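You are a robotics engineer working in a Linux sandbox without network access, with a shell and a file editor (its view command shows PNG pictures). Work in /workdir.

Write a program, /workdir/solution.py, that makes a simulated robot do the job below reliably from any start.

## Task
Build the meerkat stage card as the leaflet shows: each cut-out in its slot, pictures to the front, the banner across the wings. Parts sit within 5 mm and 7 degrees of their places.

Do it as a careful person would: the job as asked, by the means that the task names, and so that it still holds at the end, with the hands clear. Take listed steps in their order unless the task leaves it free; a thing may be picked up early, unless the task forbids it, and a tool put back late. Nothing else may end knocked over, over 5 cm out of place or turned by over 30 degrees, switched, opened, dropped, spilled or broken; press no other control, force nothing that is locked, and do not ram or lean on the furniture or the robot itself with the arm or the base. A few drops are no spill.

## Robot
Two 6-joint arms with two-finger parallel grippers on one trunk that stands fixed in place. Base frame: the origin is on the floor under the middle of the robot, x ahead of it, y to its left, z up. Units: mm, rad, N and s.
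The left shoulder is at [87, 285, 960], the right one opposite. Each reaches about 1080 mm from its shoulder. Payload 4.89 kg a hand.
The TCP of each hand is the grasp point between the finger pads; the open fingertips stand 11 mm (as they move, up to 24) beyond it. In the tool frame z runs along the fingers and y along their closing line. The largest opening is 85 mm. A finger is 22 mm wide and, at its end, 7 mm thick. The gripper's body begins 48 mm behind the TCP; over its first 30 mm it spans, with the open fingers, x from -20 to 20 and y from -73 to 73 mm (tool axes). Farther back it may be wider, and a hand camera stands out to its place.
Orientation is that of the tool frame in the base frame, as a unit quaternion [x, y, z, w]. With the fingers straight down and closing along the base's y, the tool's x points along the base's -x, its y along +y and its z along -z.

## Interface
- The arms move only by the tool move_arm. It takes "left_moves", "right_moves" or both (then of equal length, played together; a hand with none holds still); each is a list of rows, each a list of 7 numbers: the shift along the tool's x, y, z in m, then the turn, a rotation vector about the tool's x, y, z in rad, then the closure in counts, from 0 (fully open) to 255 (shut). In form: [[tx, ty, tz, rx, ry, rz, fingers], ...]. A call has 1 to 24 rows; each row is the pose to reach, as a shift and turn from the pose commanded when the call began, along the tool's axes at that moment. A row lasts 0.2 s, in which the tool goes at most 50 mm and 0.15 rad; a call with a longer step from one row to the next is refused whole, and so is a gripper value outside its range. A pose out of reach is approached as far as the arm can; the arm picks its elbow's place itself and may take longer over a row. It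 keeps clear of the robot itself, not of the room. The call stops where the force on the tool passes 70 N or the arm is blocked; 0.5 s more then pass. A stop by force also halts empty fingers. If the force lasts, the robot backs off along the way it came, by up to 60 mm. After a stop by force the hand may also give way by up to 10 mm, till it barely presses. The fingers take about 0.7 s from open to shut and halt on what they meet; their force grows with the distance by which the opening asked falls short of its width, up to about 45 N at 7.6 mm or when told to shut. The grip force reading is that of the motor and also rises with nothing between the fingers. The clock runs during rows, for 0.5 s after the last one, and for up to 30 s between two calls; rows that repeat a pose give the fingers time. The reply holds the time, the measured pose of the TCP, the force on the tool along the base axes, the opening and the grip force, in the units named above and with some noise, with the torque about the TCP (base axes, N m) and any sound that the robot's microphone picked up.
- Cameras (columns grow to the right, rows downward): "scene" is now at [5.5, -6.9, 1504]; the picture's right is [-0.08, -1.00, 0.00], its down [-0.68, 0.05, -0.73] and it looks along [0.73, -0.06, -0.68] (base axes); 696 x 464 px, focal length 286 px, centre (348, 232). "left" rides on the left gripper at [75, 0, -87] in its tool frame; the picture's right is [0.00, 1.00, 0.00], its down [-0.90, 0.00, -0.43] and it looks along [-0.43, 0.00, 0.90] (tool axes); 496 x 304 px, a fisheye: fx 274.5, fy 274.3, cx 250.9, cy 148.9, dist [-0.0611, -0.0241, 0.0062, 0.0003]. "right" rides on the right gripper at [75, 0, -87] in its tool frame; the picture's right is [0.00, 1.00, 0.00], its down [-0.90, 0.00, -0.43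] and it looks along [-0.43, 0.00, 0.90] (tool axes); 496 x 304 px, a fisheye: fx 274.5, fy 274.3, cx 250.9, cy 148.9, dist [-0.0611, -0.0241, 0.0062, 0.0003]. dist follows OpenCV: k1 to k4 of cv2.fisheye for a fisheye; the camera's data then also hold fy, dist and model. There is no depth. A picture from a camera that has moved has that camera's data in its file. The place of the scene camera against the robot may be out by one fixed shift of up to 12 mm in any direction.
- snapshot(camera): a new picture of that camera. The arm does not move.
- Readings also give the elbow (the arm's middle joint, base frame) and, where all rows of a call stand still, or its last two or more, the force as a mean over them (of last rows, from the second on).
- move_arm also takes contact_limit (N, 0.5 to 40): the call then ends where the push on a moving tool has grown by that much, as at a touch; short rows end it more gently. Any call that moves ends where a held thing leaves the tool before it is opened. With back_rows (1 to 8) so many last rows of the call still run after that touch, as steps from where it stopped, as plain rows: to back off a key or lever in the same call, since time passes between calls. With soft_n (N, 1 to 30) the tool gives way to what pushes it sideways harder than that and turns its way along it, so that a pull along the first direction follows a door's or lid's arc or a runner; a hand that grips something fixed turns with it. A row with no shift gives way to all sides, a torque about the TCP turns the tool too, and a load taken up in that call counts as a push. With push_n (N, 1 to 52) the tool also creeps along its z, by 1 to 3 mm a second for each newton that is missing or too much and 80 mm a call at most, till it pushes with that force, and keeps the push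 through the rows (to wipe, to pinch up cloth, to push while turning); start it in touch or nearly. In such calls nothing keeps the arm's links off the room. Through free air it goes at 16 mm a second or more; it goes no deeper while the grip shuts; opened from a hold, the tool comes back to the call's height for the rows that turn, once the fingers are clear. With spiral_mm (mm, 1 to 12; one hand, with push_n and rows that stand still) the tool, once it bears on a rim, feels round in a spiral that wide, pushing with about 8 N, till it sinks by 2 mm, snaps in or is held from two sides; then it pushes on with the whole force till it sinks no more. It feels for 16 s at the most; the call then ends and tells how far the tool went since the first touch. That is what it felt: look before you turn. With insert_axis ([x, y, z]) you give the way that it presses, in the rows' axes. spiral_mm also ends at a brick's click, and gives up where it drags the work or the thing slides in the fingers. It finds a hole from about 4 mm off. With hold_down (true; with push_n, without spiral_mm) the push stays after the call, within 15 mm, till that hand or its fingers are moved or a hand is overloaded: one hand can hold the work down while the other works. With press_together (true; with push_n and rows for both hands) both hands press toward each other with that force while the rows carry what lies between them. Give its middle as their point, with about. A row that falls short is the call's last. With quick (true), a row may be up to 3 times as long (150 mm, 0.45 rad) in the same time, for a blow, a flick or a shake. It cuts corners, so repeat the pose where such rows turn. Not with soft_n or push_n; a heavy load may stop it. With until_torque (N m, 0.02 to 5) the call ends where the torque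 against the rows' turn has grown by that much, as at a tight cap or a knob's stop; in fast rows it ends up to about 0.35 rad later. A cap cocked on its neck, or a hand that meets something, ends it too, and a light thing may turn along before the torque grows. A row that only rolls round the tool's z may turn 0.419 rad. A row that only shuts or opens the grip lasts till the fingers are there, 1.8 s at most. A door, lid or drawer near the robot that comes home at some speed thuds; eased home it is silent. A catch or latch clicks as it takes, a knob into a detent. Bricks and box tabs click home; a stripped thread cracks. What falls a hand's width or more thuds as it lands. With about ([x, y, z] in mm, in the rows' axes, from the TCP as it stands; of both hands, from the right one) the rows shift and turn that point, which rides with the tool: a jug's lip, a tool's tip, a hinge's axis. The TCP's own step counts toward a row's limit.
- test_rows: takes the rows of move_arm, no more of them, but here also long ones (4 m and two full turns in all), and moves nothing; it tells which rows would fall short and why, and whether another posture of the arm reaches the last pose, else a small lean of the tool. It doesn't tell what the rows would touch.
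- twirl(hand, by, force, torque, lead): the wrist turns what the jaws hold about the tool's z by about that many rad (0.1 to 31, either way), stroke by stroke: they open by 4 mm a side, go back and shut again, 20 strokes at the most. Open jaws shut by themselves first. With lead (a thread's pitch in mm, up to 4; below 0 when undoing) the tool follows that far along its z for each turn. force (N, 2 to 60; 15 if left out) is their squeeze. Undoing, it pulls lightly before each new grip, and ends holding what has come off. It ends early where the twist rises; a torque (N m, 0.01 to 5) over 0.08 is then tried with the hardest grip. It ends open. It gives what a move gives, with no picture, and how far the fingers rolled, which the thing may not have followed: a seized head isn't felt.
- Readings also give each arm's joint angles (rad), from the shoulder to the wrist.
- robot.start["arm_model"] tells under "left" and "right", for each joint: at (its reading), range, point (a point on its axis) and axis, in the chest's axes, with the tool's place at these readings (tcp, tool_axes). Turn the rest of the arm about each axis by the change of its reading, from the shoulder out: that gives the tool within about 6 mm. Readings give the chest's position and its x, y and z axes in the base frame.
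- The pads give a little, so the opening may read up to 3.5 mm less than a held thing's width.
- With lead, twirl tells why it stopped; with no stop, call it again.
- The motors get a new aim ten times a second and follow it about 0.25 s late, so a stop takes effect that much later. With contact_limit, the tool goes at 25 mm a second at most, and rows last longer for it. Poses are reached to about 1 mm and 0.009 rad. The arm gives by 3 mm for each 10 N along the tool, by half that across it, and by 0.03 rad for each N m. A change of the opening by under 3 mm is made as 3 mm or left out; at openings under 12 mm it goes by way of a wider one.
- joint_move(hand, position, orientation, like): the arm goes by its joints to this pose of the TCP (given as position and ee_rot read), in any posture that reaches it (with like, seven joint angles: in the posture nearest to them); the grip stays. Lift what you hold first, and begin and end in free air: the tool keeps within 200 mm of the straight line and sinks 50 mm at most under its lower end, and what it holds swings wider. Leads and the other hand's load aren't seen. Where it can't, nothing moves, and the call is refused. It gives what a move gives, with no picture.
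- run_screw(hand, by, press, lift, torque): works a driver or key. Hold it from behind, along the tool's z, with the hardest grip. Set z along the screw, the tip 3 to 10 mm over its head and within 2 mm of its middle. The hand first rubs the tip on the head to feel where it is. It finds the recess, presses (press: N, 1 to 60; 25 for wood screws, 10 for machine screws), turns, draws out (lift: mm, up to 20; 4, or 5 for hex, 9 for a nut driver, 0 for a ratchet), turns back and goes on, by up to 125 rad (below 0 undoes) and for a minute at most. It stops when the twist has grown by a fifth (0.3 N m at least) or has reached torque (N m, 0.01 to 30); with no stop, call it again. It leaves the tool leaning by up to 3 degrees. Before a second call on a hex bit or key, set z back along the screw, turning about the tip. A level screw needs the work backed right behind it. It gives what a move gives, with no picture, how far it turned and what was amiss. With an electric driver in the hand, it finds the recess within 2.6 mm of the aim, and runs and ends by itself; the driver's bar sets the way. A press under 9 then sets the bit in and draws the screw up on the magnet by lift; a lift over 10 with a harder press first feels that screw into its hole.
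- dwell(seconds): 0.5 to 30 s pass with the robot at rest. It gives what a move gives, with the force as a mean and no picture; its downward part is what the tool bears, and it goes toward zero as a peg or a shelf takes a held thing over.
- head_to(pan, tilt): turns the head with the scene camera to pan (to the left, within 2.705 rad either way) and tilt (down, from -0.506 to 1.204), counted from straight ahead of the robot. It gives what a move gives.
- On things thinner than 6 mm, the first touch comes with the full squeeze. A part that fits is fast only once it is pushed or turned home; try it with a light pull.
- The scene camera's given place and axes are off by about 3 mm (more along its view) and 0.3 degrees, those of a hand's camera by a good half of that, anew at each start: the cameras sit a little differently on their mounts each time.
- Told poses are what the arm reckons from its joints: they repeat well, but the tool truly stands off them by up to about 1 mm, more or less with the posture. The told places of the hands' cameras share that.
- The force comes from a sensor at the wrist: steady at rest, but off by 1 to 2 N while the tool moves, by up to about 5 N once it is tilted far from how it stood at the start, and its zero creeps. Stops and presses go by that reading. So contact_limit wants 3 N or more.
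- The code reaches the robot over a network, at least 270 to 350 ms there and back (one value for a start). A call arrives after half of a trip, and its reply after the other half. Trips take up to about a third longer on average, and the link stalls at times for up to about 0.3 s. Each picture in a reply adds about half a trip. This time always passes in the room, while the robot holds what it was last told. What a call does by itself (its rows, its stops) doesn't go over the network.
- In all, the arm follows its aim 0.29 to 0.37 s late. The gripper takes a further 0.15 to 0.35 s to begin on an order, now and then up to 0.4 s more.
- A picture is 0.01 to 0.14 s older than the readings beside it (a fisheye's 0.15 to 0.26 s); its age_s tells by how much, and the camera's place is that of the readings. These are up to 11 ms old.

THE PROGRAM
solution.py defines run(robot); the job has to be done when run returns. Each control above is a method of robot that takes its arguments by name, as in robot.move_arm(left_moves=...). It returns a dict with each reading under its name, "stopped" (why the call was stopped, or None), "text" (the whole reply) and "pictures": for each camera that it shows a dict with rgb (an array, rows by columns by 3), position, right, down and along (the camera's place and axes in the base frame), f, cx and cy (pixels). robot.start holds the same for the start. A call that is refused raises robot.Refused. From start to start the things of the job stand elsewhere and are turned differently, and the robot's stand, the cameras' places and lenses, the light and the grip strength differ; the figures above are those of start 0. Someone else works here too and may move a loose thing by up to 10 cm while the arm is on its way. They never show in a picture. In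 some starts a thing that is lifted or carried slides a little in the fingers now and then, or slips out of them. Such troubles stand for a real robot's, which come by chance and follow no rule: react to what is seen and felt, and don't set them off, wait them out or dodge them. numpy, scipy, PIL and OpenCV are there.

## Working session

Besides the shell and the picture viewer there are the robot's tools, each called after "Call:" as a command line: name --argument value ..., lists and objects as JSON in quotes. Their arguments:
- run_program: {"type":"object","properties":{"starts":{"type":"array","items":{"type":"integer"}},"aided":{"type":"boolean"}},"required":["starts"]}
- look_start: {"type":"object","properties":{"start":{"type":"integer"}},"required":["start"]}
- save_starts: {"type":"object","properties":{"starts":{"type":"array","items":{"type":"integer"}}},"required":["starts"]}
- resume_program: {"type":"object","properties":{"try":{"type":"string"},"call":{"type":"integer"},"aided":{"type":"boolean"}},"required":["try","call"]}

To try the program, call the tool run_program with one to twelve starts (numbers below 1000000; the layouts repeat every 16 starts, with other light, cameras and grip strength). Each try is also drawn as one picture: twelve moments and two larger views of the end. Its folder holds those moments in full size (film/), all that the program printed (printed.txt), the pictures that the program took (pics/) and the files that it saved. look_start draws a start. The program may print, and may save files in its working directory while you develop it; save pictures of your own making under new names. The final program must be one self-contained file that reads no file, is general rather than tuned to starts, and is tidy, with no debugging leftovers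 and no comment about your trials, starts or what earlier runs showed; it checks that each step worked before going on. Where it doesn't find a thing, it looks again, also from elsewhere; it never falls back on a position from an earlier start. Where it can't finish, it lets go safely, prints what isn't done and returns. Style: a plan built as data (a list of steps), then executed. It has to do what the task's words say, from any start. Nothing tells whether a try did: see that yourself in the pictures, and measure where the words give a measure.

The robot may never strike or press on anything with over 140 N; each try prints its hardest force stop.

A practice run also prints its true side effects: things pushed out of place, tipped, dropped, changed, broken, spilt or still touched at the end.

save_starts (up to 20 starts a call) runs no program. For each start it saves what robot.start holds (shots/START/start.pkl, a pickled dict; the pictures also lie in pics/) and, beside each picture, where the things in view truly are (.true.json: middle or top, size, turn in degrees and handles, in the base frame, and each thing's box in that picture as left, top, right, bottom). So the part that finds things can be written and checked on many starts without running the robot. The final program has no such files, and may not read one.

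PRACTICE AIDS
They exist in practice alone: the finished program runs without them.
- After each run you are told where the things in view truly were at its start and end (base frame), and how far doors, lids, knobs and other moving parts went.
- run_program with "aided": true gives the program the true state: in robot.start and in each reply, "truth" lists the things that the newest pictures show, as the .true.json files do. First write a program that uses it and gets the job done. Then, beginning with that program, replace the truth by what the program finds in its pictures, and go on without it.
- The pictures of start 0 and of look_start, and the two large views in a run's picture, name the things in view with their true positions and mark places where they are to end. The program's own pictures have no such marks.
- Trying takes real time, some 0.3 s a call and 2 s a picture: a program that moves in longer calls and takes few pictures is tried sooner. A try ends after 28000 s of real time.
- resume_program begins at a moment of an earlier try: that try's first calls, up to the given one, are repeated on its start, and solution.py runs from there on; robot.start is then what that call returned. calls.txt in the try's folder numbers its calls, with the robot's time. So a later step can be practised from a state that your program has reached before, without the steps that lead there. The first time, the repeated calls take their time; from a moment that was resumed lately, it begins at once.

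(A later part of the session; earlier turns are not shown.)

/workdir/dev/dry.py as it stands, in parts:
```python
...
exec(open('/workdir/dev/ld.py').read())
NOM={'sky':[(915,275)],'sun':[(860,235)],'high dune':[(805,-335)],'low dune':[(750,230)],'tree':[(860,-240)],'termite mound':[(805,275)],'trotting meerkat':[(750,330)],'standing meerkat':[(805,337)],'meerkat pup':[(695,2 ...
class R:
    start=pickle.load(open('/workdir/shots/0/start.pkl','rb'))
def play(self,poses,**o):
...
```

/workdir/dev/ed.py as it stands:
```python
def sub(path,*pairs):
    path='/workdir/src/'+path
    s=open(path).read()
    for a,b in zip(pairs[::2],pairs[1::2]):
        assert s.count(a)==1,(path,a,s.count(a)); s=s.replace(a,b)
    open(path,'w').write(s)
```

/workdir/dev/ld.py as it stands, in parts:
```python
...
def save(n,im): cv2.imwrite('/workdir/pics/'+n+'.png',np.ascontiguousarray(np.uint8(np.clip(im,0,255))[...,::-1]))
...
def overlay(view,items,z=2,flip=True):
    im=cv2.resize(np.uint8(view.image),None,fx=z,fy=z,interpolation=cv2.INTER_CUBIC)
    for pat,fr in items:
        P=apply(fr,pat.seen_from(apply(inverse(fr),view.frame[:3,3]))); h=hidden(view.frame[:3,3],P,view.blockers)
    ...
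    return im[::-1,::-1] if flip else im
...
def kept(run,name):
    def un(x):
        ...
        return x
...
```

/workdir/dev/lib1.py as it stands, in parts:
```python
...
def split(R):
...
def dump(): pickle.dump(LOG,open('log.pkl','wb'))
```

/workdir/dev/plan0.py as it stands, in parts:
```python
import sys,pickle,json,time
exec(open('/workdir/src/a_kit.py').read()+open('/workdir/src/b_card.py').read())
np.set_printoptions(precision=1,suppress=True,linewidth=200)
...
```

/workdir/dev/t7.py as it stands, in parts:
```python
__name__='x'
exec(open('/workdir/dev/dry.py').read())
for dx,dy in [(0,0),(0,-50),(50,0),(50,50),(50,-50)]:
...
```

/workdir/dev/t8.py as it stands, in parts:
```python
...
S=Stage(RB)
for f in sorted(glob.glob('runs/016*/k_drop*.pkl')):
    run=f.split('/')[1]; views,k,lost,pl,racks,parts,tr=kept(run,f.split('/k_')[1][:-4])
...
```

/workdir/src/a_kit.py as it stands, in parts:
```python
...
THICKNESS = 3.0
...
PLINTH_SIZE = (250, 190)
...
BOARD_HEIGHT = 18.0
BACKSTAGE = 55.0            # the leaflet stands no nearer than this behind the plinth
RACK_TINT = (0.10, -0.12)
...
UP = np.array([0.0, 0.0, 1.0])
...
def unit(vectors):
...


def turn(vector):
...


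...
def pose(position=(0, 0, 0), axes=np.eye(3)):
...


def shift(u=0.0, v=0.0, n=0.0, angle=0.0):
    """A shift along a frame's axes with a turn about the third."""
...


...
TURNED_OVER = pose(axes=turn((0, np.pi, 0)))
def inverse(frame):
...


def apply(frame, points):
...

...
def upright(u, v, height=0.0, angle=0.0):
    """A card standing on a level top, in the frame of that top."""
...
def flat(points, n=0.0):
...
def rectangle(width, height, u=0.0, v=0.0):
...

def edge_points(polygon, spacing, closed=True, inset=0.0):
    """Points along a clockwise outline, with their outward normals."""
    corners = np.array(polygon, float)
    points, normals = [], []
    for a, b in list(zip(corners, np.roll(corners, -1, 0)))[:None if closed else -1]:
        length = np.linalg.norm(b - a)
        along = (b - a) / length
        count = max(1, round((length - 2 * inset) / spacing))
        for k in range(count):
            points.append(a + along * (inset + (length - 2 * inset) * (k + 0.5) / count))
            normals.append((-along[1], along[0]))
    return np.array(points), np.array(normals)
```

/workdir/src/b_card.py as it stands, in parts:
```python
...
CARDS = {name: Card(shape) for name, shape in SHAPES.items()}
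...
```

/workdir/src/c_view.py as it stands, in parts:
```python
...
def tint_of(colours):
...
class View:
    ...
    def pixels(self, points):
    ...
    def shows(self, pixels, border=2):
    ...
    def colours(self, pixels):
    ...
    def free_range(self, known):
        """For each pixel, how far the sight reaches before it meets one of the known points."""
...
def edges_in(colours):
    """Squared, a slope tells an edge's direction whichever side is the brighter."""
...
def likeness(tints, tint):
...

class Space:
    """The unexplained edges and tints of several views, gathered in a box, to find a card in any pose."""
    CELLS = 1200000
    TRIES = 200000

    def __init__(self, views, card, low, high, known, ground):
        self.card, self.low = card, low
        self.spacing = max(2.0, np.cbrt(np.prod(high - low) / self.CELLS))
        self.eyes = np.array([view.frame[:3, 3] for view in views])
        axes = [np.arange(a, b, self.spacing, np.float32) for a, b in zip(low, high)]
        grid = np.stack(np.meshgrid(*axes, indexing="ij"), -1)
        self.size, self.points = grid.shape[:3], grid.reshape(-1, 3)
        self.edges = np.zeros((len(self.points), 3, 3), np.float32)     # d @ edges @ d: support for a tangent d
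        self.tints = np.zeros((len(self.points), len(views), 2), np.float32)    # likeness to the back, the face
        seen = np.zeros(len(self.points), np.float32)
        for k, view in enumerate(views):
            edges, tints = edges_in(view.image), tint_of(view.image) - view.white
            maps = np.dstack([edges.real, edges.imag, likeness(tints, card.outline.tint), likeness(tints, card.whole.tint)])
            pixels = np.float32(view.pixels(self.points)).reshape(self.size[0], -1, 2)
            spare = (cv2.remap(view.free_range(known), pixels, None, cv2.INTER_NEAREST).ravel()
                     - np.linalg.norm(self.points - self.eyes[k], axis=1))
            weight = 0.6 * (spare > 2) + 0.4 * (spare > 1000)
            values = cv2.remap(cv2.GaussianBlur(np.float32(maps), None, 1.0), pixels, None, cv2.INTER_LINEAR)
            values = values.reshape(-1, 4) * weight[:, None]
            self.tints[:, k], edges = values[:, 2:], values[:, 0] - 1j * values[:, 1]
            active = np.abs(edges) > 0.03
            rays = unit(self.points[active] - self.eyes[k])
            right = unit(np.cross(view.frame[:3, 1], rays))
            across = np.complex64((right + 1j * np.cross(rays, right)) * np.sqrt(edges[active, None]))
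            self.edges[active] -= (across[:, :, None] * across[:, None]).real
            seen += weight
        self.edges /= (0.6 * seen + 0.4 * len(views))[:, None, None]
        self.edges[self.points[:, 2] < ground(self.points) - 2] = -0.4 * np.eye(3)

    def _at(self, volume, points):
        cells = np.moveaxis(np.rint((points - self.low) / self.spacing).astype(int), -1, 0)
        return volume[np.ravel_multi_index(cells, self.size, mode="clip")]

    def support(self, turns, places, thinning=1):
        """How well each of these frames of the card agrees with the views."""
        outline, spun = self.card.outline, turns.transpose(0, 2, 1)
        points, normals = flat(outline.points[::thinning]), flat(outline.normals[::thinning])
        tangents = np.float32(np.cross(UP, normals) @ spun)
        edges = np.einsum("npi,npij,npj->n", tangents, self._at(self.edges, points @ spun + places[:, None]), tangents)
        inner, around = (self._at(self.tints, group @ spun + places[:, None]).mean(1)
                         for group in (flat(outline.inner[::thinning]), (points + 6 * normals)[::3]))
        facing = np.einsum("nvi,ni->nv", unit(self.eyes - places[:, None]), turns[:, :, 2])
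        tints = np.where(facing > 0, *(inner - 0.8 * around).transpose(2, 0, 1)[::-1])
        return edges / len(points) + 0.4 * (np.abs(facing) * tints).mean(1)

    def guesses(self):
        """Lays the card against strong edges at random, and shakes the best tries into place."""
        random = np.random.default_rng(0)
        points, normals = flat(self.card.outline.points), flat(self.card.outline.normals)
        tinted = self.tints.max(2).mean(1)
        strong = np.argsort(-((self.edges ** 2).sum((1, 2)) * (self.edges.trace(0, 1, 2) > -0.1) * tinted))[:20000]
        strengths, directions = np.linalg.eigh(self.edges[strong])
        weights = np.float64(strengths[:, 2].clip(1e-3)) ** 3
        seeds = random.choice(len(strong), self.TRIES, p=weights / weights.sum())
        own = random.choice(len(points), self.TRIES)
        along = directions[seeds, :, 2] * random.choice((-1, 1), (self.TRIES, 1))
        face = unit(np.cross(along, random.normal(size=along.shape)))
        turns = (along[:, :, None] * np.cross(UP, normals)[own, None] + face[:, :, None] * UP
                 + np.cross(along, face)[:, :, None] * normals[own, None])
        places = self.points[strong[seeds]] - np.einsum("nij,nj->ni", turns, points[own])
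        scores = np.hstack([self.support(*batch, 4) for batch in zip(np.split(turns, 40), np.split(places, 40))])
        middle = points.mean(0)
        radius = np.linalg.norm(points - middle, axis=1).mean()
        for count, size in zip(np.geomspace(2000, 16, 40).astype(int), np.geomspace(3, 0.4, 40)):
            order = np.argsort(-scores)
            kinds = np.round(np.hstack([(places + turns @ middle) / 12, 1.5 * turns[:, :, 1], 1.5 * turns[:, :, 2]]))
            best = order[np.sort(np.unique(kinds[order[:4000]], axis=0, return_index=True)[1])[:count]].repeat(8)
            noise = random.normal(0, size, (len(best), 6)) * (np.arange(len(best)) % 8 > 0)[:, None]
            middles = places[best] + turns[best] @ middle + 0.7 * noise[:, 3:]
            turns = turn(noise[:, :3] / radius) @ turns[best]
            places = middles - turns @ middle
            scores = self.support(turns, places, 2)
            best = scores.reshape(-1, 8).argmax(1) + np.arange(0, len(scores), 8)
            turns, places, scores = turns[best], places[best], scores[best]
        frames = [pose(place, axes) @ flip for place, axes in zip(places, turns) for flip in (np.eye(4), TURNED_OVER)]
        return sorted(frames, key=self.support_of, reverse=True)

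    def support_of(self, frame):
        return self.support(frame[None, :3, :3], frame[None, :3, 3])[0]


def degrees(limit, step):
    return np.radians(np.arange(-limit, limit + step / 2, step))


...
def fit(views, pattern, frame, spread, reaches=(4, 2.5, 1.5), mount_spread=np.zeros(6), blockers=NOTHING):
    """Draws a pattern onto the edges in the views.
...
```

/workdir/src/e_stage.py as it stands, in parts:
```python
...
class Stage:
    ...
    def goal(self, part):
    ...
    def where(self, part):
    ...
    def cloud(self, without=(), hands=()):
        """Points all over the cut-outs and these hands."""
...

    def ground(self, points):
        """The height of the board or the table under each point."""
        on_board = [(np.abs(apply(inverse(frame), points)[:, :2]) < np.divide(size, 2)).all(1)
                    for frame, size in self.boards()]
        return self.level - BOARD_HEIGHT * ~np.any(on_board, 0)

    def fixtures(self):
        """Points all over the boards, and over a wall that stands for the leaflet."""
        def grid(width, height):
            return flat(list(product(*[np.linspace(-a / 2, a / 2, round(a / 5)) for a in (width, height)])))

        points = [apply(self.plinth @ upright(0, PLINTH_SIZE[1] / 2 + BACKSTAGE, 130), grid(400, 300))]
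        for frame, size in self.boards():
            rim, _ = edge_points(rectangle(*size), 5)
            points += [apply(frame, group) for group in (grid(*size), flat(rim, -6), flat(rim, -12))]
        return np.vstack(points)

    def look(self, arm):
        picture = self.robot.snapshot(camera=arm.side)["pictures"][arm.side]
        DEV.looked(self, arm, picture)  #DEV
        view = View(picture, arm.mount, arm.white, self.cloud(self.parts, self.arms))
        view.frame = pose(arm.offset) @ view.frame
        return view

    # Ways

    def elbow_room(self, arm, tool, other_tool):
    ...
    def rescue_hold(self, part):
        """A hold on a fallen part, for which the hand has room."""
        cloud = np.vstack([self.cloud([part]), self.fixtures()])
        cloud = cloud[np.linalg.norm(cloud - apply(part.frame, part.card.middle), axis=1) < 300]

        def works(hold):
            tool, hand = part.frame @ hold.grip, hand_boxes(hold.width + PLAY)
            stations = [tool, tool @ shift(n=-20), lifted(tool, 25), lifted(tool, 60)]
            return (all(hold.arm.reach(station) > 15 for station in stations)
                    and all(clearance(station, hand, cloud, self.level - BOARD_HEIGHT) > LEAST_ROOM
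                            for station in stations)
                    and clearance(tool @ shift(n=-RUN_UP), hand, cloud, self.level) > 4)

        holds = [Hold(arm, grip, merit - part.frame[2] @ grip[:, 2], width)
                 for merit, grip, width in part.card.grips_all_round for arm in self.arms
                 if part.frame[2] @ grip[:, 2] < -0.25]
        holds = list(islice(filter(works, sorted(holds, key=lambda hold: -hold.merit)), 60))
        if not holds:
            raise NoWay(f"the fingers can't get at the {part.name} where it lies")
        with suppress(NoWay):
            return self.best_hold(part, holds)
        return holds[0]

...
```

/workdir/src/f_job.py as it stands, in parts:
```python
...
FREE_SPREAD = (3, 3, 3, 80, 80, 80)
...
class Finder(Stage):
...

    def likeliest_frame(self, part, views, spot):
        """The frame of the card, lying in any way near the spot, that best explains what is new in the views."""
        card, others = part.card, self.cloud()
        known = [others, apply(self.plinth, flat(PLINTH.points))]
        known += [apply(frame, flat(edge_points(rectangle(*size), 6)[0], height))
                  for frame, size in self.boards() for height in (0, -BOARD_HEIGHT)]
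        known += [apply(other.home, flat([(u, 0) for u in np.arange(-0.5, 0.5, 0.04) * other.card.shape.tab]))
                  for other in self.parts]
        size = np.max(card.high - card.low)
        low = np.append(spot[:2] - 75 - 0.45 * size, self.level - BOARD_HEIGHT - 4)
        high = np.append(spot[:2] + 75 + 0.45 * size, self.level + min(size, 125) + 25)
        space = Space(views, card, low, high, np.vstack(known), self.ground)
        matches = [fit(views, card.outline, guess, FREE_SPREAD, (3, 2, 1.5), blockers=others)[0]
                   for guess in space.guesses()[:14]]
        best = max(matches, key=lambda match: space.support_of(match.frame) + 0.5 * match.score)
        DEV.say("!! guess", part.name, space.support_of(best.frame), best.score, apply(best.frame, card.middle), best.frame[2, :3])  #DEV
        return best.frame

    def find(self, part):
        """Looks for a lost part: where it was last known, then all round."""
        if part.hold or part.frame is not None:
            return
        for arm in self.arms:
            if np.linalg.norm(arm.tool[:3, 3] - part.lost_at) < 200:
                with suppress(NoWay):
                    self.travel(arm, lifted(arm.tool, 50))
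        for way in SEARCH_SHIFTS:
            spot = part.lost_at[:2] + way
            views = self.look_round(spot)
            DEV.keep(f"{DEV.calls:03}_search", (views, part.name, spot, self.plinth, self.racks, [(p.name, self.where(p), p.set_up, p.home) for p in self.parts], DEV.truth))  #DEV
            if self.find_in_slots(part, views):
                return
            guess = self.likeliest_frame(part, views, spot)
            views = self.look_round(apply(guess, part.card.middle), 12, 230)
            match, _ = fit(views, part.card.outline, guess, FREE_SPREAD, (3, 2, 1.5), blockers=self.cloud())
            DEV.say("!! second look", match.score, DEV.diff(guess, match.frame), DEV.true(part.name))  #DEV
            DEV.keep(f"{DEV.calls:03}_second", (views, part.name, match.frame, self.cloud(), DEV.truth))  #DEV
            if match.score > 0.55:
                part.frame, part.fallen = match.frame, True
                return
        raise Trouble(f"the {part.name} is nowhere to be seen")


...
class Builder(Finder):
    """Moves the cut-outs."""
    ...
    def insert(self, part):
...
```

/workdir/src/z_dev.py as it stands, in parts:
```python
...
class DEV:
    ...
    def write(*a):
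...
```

```bash
cd /workdir; grep -hE "sabotage|slipped" runs/019_start*/dev.txt | cut -c1-80; grep -E -B1 "slipped|guess|second" runs/019_start57/dev.txt | cut -c1-200 | head -14; python3 - <<'E'
exec(open('/workdir/dev/ld.py').read())
ims=[]
for run,k in (('019_start57',-1),('019_start58',2),('019_start58',5),('019_start61',0),('019_start56',5)):
    f=sorted(glob.glob('runs/%s/k_*_second.pkl'%run))[k]
    views,name,fr,cl,tr=kept(run,f.split('/k_')[1][:-4]); card=CARDS[name]; row=[]
    for v in (views[0],views[3]):
        im=overlay(v,[(card.outline,fr)],1.5,flip=False); q=np.int32(np.clip(v.pixels(apply(fr,card.middle))*1.5,(130,130),(614,326)))
        row.append(im[q[1]-130:q[1]+130,q[0]-130:q[0]+130][::-1,::-1])
    ims.append(np.vstack(row))
save('a',np.hstack(ims))
E
```

```text
[238 575s] !! sabotage grass
[240 578s] TROUBLE the grass slipped out of the fingers
[410 979s] !! sabotage wing
[412 982s] TROUBLE the wing slipped out of the fingers
[58 133s] TROUBLE the sky slipped out of the fingers
[71 165s] !! sabotage sun
[73 168s] TROUBLE the sun slipped out of the fingers
[159 403s] !! sabotage termite mound
[161 408s] TROUBLE the termite mound slipped out of the fingers
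[219 561s] !! sabotage tree
[221 566s] TROUBLE the tree slipped out of the fingers
[325 824s] !! sabotage aloe
[327 828s] TROUBLE the aloe slipped out of the fingers
[71 171s] !! sabotage sun
[73 178s] TROUBLE the sun slipped out of the fingers
      mv l 10 [955.6 114.2 909. ] err [ 6.1 94.2  0.9 -2.1  1.9  0.9] f [-0.9  0.3  0.9] gap 0.0  stopped in row 6 (left hand): the held thing left the tool; the commanded pose is now the 
[58 133s] TROUBLE the sky slipped out of the fingers
--
[72 166s] card sky 0.24 0.17 [-29.99   6.11  -0.04  -0.     0.   -33.32]
[72 166s] !! guess sky 0.32 0.49 [1148.96  110.67  797.72] [-0.03 -0.8  -0.6 ]
--
      mv l 15 [916.  135.2 916.8] err [ 0.6 -0.2  0.2 -0.4  2.8  4.6] f [ 0.6 -0.5  0.5] gap 85.3  
[84 199s] !! second look 0.38 [ 0.17  0.72 -2.82 48.84 -5.5   7.64] [[[932.0, 225.0, 813.0], -92.0, 29, [758.0, 869.0]]]
--
[96 226s] card sky 0.25 0.27 [-34.55  18.05  -0.03   0.    -0.     0.26]
[96 226s] !! guess sky 0.25 0.33 [891.34  29.31 768.12] [-0.06  0.07 -1.  ]
--
      mv l 15 [842.2  -3.6 916.4] err [-0.3  0.6 -0.2 -0.1  3.2  0.2] f [ 1.  -0.7  0. ] gap 85.3  
[108 260s] !! second look 0.4 [  0.48   2.06   2.9  -16.01  -5.74  -4.04] [[[932.0, 225.0, 813.0], -92.0, 29, [758.0, 869.0]]]
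```

View /workdir/pics/a.png

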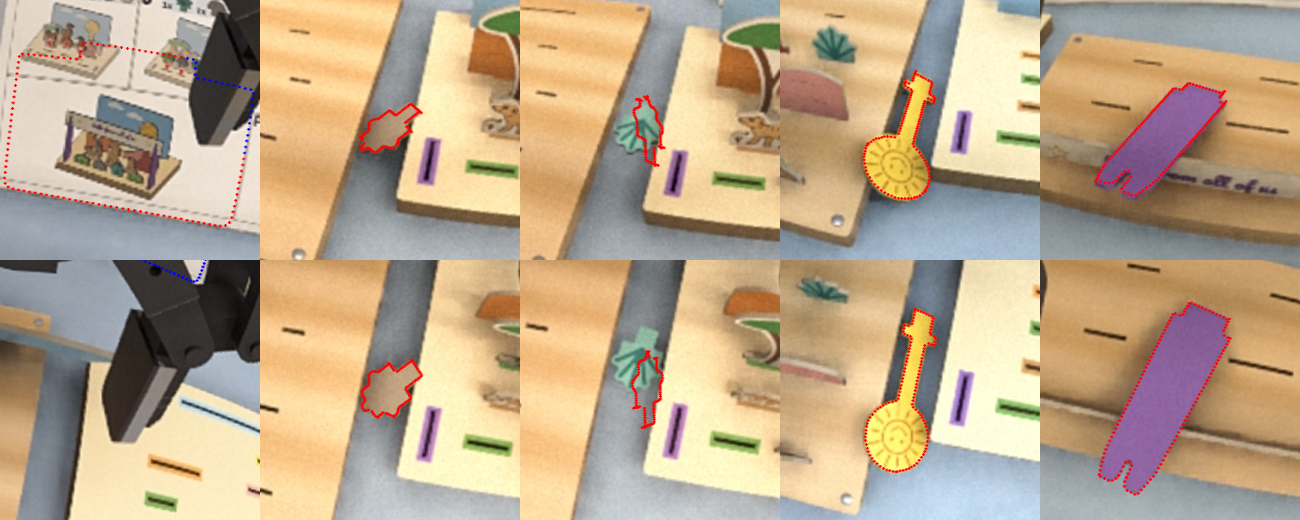

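```bash
cd /workdir; cat > dev/fs.py <<'E'
# finder test set: list of cases with a Builder restored
exec(open('/workdir/dev/ld.py').read())
exec([l for l in open('/workdir/dev/dry.py') if l.startswith('NOM')][0])
class RB: start=pickle.load(open('/workdir/shots/0/start.pkl','rb'))
DEV.say=staticmethod(lambda *a:None); DEV.keep=staticmethod(lambda *a:None); DEV.write=staticmethod(lambda *a:None)
def restore(pl,racks,parts):
    b=Builder(RB); b.plinth,b.racks,b.level=pl,racks,pl[2,3]; used={}
    for p,e in zip(b.parts,parts):
        p.frame,p.set_up=e[1],e[2]
        k=used[p.name]=used.get(p.name,-1)+1; x,y=NOM[p.name][k]
        p.home=e[3] if len(e)>3 else shift(x+pl[0,3]-820,y+pl[1,3],pl[2,3],-np.pi/2)@upright(0,0)
    for a in b.arms: a.tool=a.rest
    return b
KEY={'sky':'sky','high dune':'high','low dune':'low dune','trotting meerkat':'trott','standing meerkat':'standing','meerkat pup':'pup'}
def truth_of(tr,name,spot):
    c=[x for x in (tr or []) if KEY.get(name,name) in x['name']]
    if not c: return None
    x=min(c,key=lambda x:np.linalg.norm(np.array(list(x.values())[1][:2])-spot[:2])); return x
def cases(pats=('016*/k_drop*','01[89]*/k_*_search','0[2-9]*/k_*_search'),every=False):
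    seen=set()
    for pat in pats:
        for f in sorted(glob.glob('/workdir/runs/%s.pkl'%pat)):
            run=f.split('/')[3]; key=f.split('/k_')[1][:-4]; d=kept(run,key)
            if 'drop' in key:
                views,k,lost,pl,racks,parts,tr=d; name=parts[k][0]; spot=lost[:2,3]
            else:
                views,name,spot,pl,racks,parts,tr=d; k=[i for i,e in enumerate(parts) if e[0]==name and e[1] is None][0]
            b=restore(pl,racks,parts); t=truth_of(tr,name,spot)
            if t is not None:
                m=np.array(t['middle']); 
                if np.linalg.norm(m[:2]-b.parts[k].home[:2,3])<5 or np.linalg.norm(m[:2]-b.goal(b.parts[k])[:2,3])<5: continue
                sig=(run,name,tuple(np.round(m/12)))
                if sig in seen and not every: continue
                seen.add(sig)
            yield run[:3]+'_'+run[9:]+'_'+key[:3].replace('dro',key[4:]),b,b.parts[k],views,spot,t
E
python3 - <<'E'
exec(open('/workdir/dev/fs.py').read())
for c in cases():
    t=c[5]; print(c[0],c[2].name,c[4].round(),t and [v for k,v in t.items() if k not in('name','box','size')])
views=kept('019_start57',sorted(glob.glob('runs/019_start57/k_*_second.pkl'))[0].split('/k_')[1][:-4])[0]
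best=[]
for x in range(1000,1300,4):
  for tilt in (0,.1,.2,.3):
    g=np.stack(np.meshgrid(np.arange(0,160,1.5),np.arange(770,860,1.5)),-1); P=np.dstack([x+(g[...,1]-740)*tilt,g])
    I=[(v.colours(v.pixels(P)).mean(2),v.shows(v.pixels(P))) for v in (views[0],views[1],views[5])]
    m=I[0][1]&I[1][1]
    if m.sum()>1500: best.append((np.corrcoef(I[0][0][m],I[1][0][m])[0,1].round(2),x,tilt))
print(sorted(best)[-3:])
E
```

```text
Traceback (most recent call last):
  File "<stdin>", line 2, in <module>
  File "<string>", line 30, in cases
KeyError: 'middle'
```

```bash
cd /workdir; python3 - <<'E'
exec(open('/workdir/dev/fs.py').read())
d=kept('019_start57','072_search'); print(d[-1][0])
d=kept('016_start25',sorted(glob.glob('runs/016_start25/k_drop*'))[0].split('/k_')[1][:-4]); print(d[-1] and d[-1][0])
E
```

```text
{'name': 'sky panel', 'centre': [932.0, 225.0, 813.0], 'size': [190.0, 3.0, 126.0], 'yaw': -92.0, 'tilt': 29, 'foot_top_z': [758.0, 869.0]}
{'name': 'sky panel', 'centre': [950.0, 0.0, 807.0], 'size': [190.0, 3.0, 126.0], 'yaw': -90.0, 'tilt': 2, 'foot_top_z': [744.0, 870.0]}
```

```bash
cd /workdir; sed -i "s/t\['middle'\]/t['centre']/" dev/fs.py; python3 - <<'E'
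exec(open('/workdir/dev/fs.py').read())
for c in cases():
    t=c[5]; print(c[0],c[2].name,c[4].round(),t and [v for k,v in t.items() if k not in('name','box','size')])
views=kept('019_start57',sorted(glob.glob('runs/019_start57/k_*_second.pkl'))[0].split('/k_')[1][:-4])[0]
best=[]
for x in range(1000,1300,4):
  for tilt in (0,.1,.2,.3):
    g=np.stack(np.meshgrid(np.arange(0,160,1.5),np.arange(770,860,1.5)),-1); P=np.dstack([x+(g[...,1]-740)*tilt,g])
    I=[(v.colours(v.pixels(P)).mean(2),v.shows(v.pixels(P))) for v in (views[0],views[1],views[5])]
    m=I[0][1]&I[1][1]
    if m.sum()>1500: best.append((np.corrcoef(I[0][0][m],I[1][0][m])[0,1].round(2),x,tilt))
print(sorted(best)[-3:])
E
```

```text
016_24_02 high dune [ 811. -271.] [[809.0, -309.0, 791.0], -90.0, 0, [758.0, 824.0]]
016_24_05 tree [821.  25.] [[770.0, -13.0, 759.0], -90.0, 90, [758.0, 761.0]]
016_24_08 standing meerkat [786.  34.] [[805.0, 65.0, 782.0], -77.0, 60, [756.0, 808.0]]
016_24_11 grass [702. 302.] [[722.0, 305.0, 759.0], -90.0, 90, [758.0, 761.0]]
016_24_14 wing [ 820. -258.] [[787.0, -274.0, 777.0], -100.0, 76, [757.0, 797.0]]
016_25_04 termite mound [861. 103.] [[860.0, 141.0, 780.0], -90.0, 4, [742.0, 818.0]]
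016_25_07 meerkat pup [757. 180.] [[740.0, 91.0, 741.0], -174.0, 90, [740.0, 743.0]]
016_25_10 aloe [813.   7.] [[828.0, 49.0, 780.0], -91.0, 20, [758.0, 803.0]]
016_25_13 wing [822. 144.] [[830.0, 101.0, 774.0], 4.0, 60, [739.0, 809.0]]
016_29_00 sky [963. 190.] [[934.0, 205.0, 813.0], -95.0, 29, [758.0, 869.0]]
016_29_03 low dune [830.  87.] [[850.0, 108.0, 759.0], -145.0, 90, [758.0, 761.0]]
016_29_06 trotting meerkat [810. 175.] [[824.0, 164.0, 759.0], -178.0, 90, [758.0, 761.0]]
016_29_09 boulder [752. 194.] [[769.0, 213.0, 759.0], -90.0, 90, [758.0, 761.0]]
016_29_12 grass [ 805. -120.] [[798.0, -159.0, 759.0], -91.0, 90, [758.0, 761.0]]
016_30_01 sun [866.  46.] [[864.0, 35.0, 776.0], -91.0, 82, [746.0, 807.0]]
016_30_04 termite mound [808. 172.] [[802.0, 262.0, 759.0], -134.0, 90, [758.0, 761.0]]
016_30_07 meerkat pup [786. -45.] [[797.0, 6.0, 759.0], -91.0, 90, [758.0, 761.0]]
016_37_01 sun [859. 255.] [[859.0, 216.0, 776.0], -90.0, 84, [747.0, 805.0]]
016_37_04 termite mound [811.  52.] [[827.0, 80.0, 784.0], -84.0, 46, [757.0, 811.0]]
018_54_373 wing [ 807. -276.] [[788.0, -414.0, 776.0], 54.0, 93, [752.0, 801.0]]
018_54_406 wing [ 786. -413.] [[784.0, -414.0, 776.0], 62.0, 93, [752.0, 801.0]]
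019_56_254 grass [719. 235.] [[731.0, 268.0, 759.0], -89.0, 90, [758.0, 761.0]]
019_56_288 grass [731. 268.] [[731.0, 283.0, 759.0], -84.0, 90, [758.0, 761.0]]
019_56_328 grass [732. 283.] [[732.0, 296.0, 759.0], -83.0, 90, [758.0, 761.0]]
019_56_426 wing [ 828. -277.] [[773.0, -276.0, 777.0], -103.0, 75, [757.0, 798.0]]
019_57_072 sky [955.  93.] [[932.0, 225.0, 813.0], -92.0, 29, [758.0, 869.0]]
019_58_087 sun [865. 111.] [[862.0, 108.0, 775.0], -90.0, 80, [742.0, 808.0]]
019_58_175 termite mound [808. 140.] [[829.0, 128.0, 759.0], -147.0, 90, [758.0, 761.0]]
019_58_341 aloe [780.  96.] [[780.0, 141.0, 751.0], -141.0, 110, [736.0, 766.0]]
019_58_375 aloe [780. 142.] [[793.0, 141.0, 751.0], -145.0, 113, [736.0, 765.0]]
019_58_409 aloe [793. 142.] [[800.0, 140.0, 741.0], 85.0, 90, [740.0, 743.0]]
019_58_499 aloe [800. 141.] [[832.0, 140.0, 741.0], 84.0, 90, [740.0, 743.0]]
019_61_087 sun [855. 103.] [[806.0, 96.0, 751.0], 88.0, 86, [734.0, 767.0]]
019_61_121 sun [806.  94.] [[805.0, 94.0, 750.0], 83.0, 86, [734.0, 767.0]]
019_61_195 sun [803.  89.] [[797.0, 90.0, 750.0], 82.0, 87, [735.0, 764.0]]
019_61_229 sun [796.  88.] [[796.0, 89.0, 749.0], 83.0, 87, [735.0, 764.0]]
[(np.float64(0.51), 1128, 0.2), (np.float64(0.52), 1120, 0.3), (np.float64(0.52), 1124, 0.3)]
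```

```bash
cd /workdir; python3 - <<'E'
import sys; sys.path.insert(0,'/workdir/dev')
from ed import sub
sub('a_kit.py','BACKSTAGE = 55.0            # the leaflet stands no nearer than this behind the plinth','BACKDROP = (400, 300, 135)  # the leaflet: at most this wide and high, at least this far behind the plinth')
s=open('src/c_view.py').read()
a=s.index('class Space:'); b=s.index('def degrees(')
s=s[:a]+'''class Space:
    """The unexplained edges and tints of several views, gathered in a box, to find a card in any pose."""
    CELLS = 1200000
    TRIES = 200000

    def __init__(self, views, card, low, high, known, solid, ground):
        """known: points whose edges are explained; solid: points that only block the sight."""
        self.card, self.low = card, low
        self.spacing = max(2.0, np.cbrt(np.prod(high - low) / self.CELLS))
        self.eyes = np.array([view.frame[:3, 3] for view in views])
        axes = [np.arange(a, b, self.spacing, np.float32) for a, b in zip(low, high)]
        grid = np.stack(np.meshgrid(*axes, indexing="ij"), -1)
        self.size, self.points = grid.shape[:3], grid.reshape(-1, 3)
        self.heights = self.points[:, 2] - ground(self.points)
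        self.edges = np.zeros((len(self.points), 3, 3), np.float32)     # d @ edges @ d: support for a tangent d
        self.tints = np.zeros((len(self.points), len(views), 2), np.float32)    # likeness to the back, the face
        seen = sum(self._gather(k, view, known, solid) for k, view in enumerate(views))
        self.edges /= np.float32(0.6 * seen + 0.4 * len(views))[:, None, None]
        self.edges[self.heights < -2] = -0.4 * np.eye(3)

    def _gather(self, k, view, known, solid):
        """Adds a view, and tells how much it counts at each point."""
        pixels = np.float32(view.pixels(self.points)).reshape(self.size[0], -1, 2)
        rays = self.points - self.eyes[k]
        to_known, to_solid = (cv2.remap(view.free_range(points), pixels, None, cv2.INTER_NEAREST).ravel()
                              - np.linalg.norm(rays, axis=1) for points in (known, solid))
        weight = (to_solid > 0) * (0.6 * (to_known > 2) + 0.4 * (to_known > 1000))
        edges, tints = edges_in(view.image), tint_of(view.image) - view.white
        maps = [edges.real, edges.imag, likeness(tints, self.card.outline.tint), likeness(tints, self.card.whole.tint)]
        values = cv2.remap(cv2.GaussianBlur(np.float32(np.dstack(maps)), None, 1.0), pixels, None, cv2.INTER_LINEAR)
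        values = values.reshape(-1, 4) * weight[:, None]
        self.tints[:, k], edges = values[:, 2:], values[:, 0] - 1j * values[:, 1]
        active = np.abs(edges) > 0.03
        right = unit(np.cross(view.frame[:3, 1], rays[active]))
        across = np.complex64((right + 1j * np.cross(unit(rays[active]), right)) * np.sqrt(edges[active, None]))
        self.edges[active] -= (across[:, :, None] * across[:, None]).real
        return weight

    def _cells(self, points, turns, places):
        cells = np.rint((points @ turns.transpose(0, 2, 1) + (places - self.low)[:, None]) / self.spacing)
        return np.ravel_multi_index(np.moveaxis(cells.astype(int), -1, 0), self.size, mode="clip")

    def support(self, turns, places, thinning=1):
        """How well each of these frames of the card agrees with the views, and with resting on something."""
        outline = self.card.outline
        points, normals = flat(outline.points[::thinning]), flat(outline.normals[::thinning])
        tangents = np.float32(np.cross(UP, normals) @ turns.transpose(0, 2, 1))
        cells = self._cells(points, turns, places)
        edges = np.einsum("npi,npij,npj->n", tangents, self.edges[cells], tangents) / len(points)
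        inner, around = (self.tints[self._cells(group, turns, places)].mean(1)
                         for group in (flat(outline.inner[::thinning]), (points + 6 * normals)[::3]))
        facing = np.einsum("nvi,ni->nv", unit(self.eyes - places[:, None]), turns[:, :, 2])
        tints = np.where(facing > 0, *(inner - 0.8 * around).transpose(2, 0, 1)[::-1])
        return edges + 0.4 * (np.abs(facing) * tints).mean(1) - 0.008 * (self.heights[cells].min(1) - 3).clip(0, 10)

    def support_of(self, frame):
        return self.support(frame[None, :3, :3], frame[None, :3, 3])[0]

    def guesses(self):
        """Lays the card against strong edges at random, and shakes the best tries into place."""
        random = np.random.default_rng(0)
        points, normals = flat(self.card.outline.points), flat(self.card.outline.normals)
        tangents, middle = np.cross(UP, normals), points.mean(0)
        radius = np.linalg.norm(points - middle, axis=1).mean()
        promise = (self.edges ** 2).sum((1, 2)) * (self.heights > -2) * self.tints.max(2).mean(1)
        strong = np.argsort(-promise)[:20000]
        strengths, directions = np.linalg.eigh(self.edges[strong])
        weights = np.float64(strengths[:, 2].clip(1e-3)) ** 3
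        seeds = random.choice(len(strong), self.TRIES, p=weights / weights.sum())
        own = random.choice(len(points), self.TRIES)
        along = directions[seeds, :, 2] * random.choice((-1, 1), (self.TRIES, 1))
        face = random.normal(size=along.shape) * np.where(random.random((self.TRIES, 1)) < 0.25, (0.01, 0.01, 1), 1)
        face = unit(np.cross(along, np.cross(along, face)))
        turns = (along[:, :, None] * tangents[own, None] + face[:, :, None] * UP
                 + np.cross(along, face)[:, :, None] * normals[own, None])
        places = self.points[strong[seeds]] - np.einsum("nij,nj->ni", turns, points[own])
        scores = np.hstack([self.support(*batch, 4) for batch in zip(np.split(turns, 40), np.split(places, 40))])
        for count, size in zip(np.geomspace(2000, 24, 60).astype(int), np.geomspace(3, 0.4, 60)):
            order = np.argsort(-scores)[:4000]
            kinds = np.hstack([(places + turns @ middle) / 12, 1.5 * turns[:, :, 1], 1.5 * turns[:, :, 2]])
            best = order[np.sort(np.unique(np.round(kinds[order]), axis=0, return_index=True)[1])[:count]].repeat(8)
            own = random.choice(len(points), len(best))
            shape = (2, len(best), 1)       # now and then it rolls round one of its edges, or slides along it
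            bold = random.normal(0, 0.4 * radius, shape) * (random.random(shape) < 0.25) * tangents[own]
            spin, slide = (random.normal(0, 0.7 * size, bold.shape) + bold) * (np.arange(len(best)) % 8 > 0)[:, None]
            pivots = places[best] + np.einsum("nij,nj->ni", turns[best], points[own] + slide)
            turns = turns[best] @ turn(spin / radius)
            places = pivots - np.einsum("nij,nj->ni", turns, points[own])
            scores = self.support(turns, places, 2)
            best = scores.reshape(-1, 8).argmax(1) + np.arange(0, len(scores), 8)
            turns, places, scores = turns[best], places[best], scores[best]
        frames = [pose(place, axes) @ flip for place, axes in zip(places, turns) for flip in (np.eye(4), TURNED_OVER)]
        return sorted(frames, key=self.support_of, reverse=True)


'''+s[b:]
open('src/c_view.py','w').write(s)
s=open('src/e_stage.py').read()
a=s.index('    def ground(self'); b=s.index('    def look(self')
s=s[:a]+'''    def ground(self, points):
        """The height of the board, the table or the leaflet's top under each point."""
        def over(frame, size):
            return (np.abs(apply(inverse(frame), points)[:, :2]) < np.divide(size, 2)).all(1)

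        width, height, behind = BACKDROP
        on_board = np.any([over(*board) for board in self.boards()], 0)
        at_leaflet = over(self.plinth @ shift(0, PLINTH_SIZE[1] / 2 + behind + 200), (width, 400))
        return self.level - BOARD_HEIGHT * ~on_board + height * at_leaflet

    def board_points(self, inset=0.0):
        """Points all over the boards, this far inside them."""
        points = []
        for frame, size in self.boards():
            size = np.subtract(size, 2 * inset)
            rim, _ = edge_points(rectangle(*size), 5)
            points += [apply(frame, group) for group in (lattice(*size) - inset * UP, flat(rim, -7), flat(rim, -13))]
        return np.vstack(points)

    def surroundings(self, part):
        """Points over everything but the table that a hand may meet near this part."""
        width, height, behind = BACKDROP
        leaflet = self.plinth @ upright(0, PLINTH_SIZE[1] / 2 + behind, height / 2 - BOARD_HEIGHT)
        return np.vstack([self.cloud([part]), self.board_points(), apply(leaflet, lattice(width, height))])

'''+s[b:]
s=s.replace("np.vstack([self.cloud([part]), self.fixtures()])","self.surroundings(part)")
open('src/e_stage.py','w').write(s)
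sub('a_kit.py','''def edge_points(''','''def lattice(width, height):
    return flat(list(product(*[np.linspace(-a / 2, a / 2, round(a / 5)) for a in (width, height)])))


def edge_points(''')
sub('f_job.py','''        card, others = part.card, self.cloud()
        known = [others, apply''','''        card, known = part.card, [self.cloud(), apply''',
'''        space = Space(views, card, low, high, np.vstack(known), self.ground)
        matches = [fit(views, card.outline, guess, FREE_SPREAD, (3, 2, 1.5), blockers=others)[0]
                   for guess in space.guesses()[:14]]
''','''        space = Space(views, card, low, high, np.vstack(known), self.board_points(5), self.ground)
        matches = [self.fit_fallen(card, views, guess) for guess in space.guesses()[:14]]
''',
'''    def likeliest_frame(''','''    def fit_fallen(self, card, views, guess):
        """Fits the card's outline; one that lies all but flat on a board or the table is laid quite flat."""
        boards = self.board_points(5)
        blockers = np.vstack([self.cloud(), boards[np.linalg.norm(boards - apply(guess, card.middle), axis=1) < 130]])
        match, _ = fit(views, card.outline, guess, FREE_SPREAD, (3, 2, 1.5), blockers=blockers)
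        normal, middle = match.frame[:3, 2] * np.sign(match.frame[2, 2]), apply(match.frame, card.middle)
        lying = self.ground(apply(match.frame, card.cloud)).max() + THICKNESS / 2
        if np.abs(apply(match.frame, card.cloud)[:, 2] - lying).max() < 3:
            laid = pose((*middle[:2], lying), turn(np.cross(normal, UP)) @ match.frame[:3, :3]) @ pose(-card.middle)
            match.frame = fit(views, card.outline, laid, (3, 3, 0, 0, 0, 50), (2, 1.5), blockers=blockers)[0].frame
        return match

    def likeliest_frame(''',
'''            match, _ = fit(views, part.card.outline, guess, FREE_SPREAD, (3, 2, 1.5), blockers=self.cloud())
''','''            match = self.fit_fallen(part.card, views, guess)
''')
E
cat > dev/t10.py <<'E'
exec(open('/workdir/dev/fs.py').read())
w=int(sys.argv[1]); only=sys.argv[2:]; last=[None]
DEV.say=staticmethod(lambda *a: last.__setitem__(0,a)); out={}
for i,(tag,b,part,views,spot,t) in enumerate(cases()):
    if i%2!=w or (only and not any(o in tag or o in part.name for o in only)): continue
    if np.linalg.norm(spot-t['centre'][:2])>100: spot=(spot+2*np.array(t['centre'][:2]))/3
    t0=time.time(); fr=b.likeliest_frame(part,views,spot); a=last[0]; out[tag]=fr
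    e=np.linalg.norm(apply(fr,part.card.middle)-t['centre']); tilt=np.degrees(np.arccos(fr[2,1]))
    print(tag,part.name[:8],'OK' if e<4 and abs(tilt-t['tilt'])<9 else 'BAD e%.0f t%.0f'%(e,tilt),'%.2f %.2f'%(a[2],a[3]),'flat' if abs(fr[2,2])>.9999 else '','%.0fs'%(time.time()-t0),end=' | ',flush=True)
pickle.dump(out,open('/workdir/dev/found%d.pkl'%w,'wb'))
E
export OMP_NUM_THREADS=1 OPENBLAS_NUM_THREADS=1; (timeout 560 python3 dev/t10.py 0 > /tmp/o0 2>&1 & timeout 560 python3 dev/t10.py 1 > /tmp/o1 2>&1; wait); cat /tmp/o0 /tmp/o1
```

```text
016_24_02 high dun BAD e58 t146 0.26 0.47  8s | 016_24_08 standing BAD e64 t94 0.24 0.48  8s | 016_24_14 wing OK 0.57 0.94  7s | 016_25_07 meerkat  OK 0.36 0.89  6s | 016_25_13 wing OK 0.41 0.77  8s | 016_29_03 low dune OK 0.56 0.93 flat 7s | 016_29_09 boulder OK 0.53 0.94  4s | 016_30_01 sun OK 0.45 0.74  7s | 016_30_07 meerkat  OK 0.58 0.81 flat 6s | 016_37_04 termite  OK 0.49 0.86  7s | 018_54_406 wing OK 0.44 0.71  7s | 019_56_288 grass OK 0.44 0.85 flat 6s | 019_56_426 wing OK 0.49 0.93  6s | 019_58_087 sun OK 0.44 0.76  8s | 019_58_341 aloe OK 0.28 0.76  5s | 019_58_409 aloe BAD e33 t69 0.24 0.57  5s | 019_61_087 sun OK 0.56 0.93  8s | 019_61_195 sun OK 0.52 0.91  9s | 016_24_05 tree OK 0.41 0.80 flat 9s | 016_24_11 grass OK 0.46 0.88 flat 5s | 016_25_04 termite  BAD e165 t112 0.21 0.43  7s | 016_25_10 aloe BAD e62 t68 0.22 0.52  6s | 016_29_00 sky BAD e54 t90 0.29 0.32 flat 8s | 016_29_06 trotting OK 0.64 0.82 flat 7s | 016_29_12 grass OK 0.40 0.79  5s | 016_30_04 termite  BAD e229 t102 0.29 0.35  7s | 016_37_01 sun OK 0.39 0.76  8s | 018_54_373 wing OK 0.40 0.68  7s | 019_56_254 grass OK 0.44 0.86 flat 5s | 019_56_328 grass OK 0.44 0.86 flat 6s | 019_57_072 sky BAD e263 t89 0.29 0.31  7s | 019_58_175 termite  OK 0.52 0.89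 flat 7s | 019_58_375 aloe OK 0.33 0.84  5s | 019_58_499 aloe OK 0.28 0.79  5s | 019_61_121 sun OK 0.54 0.91  8s | 019_61_229 sun OK 0.49 0.91  8s | 
```

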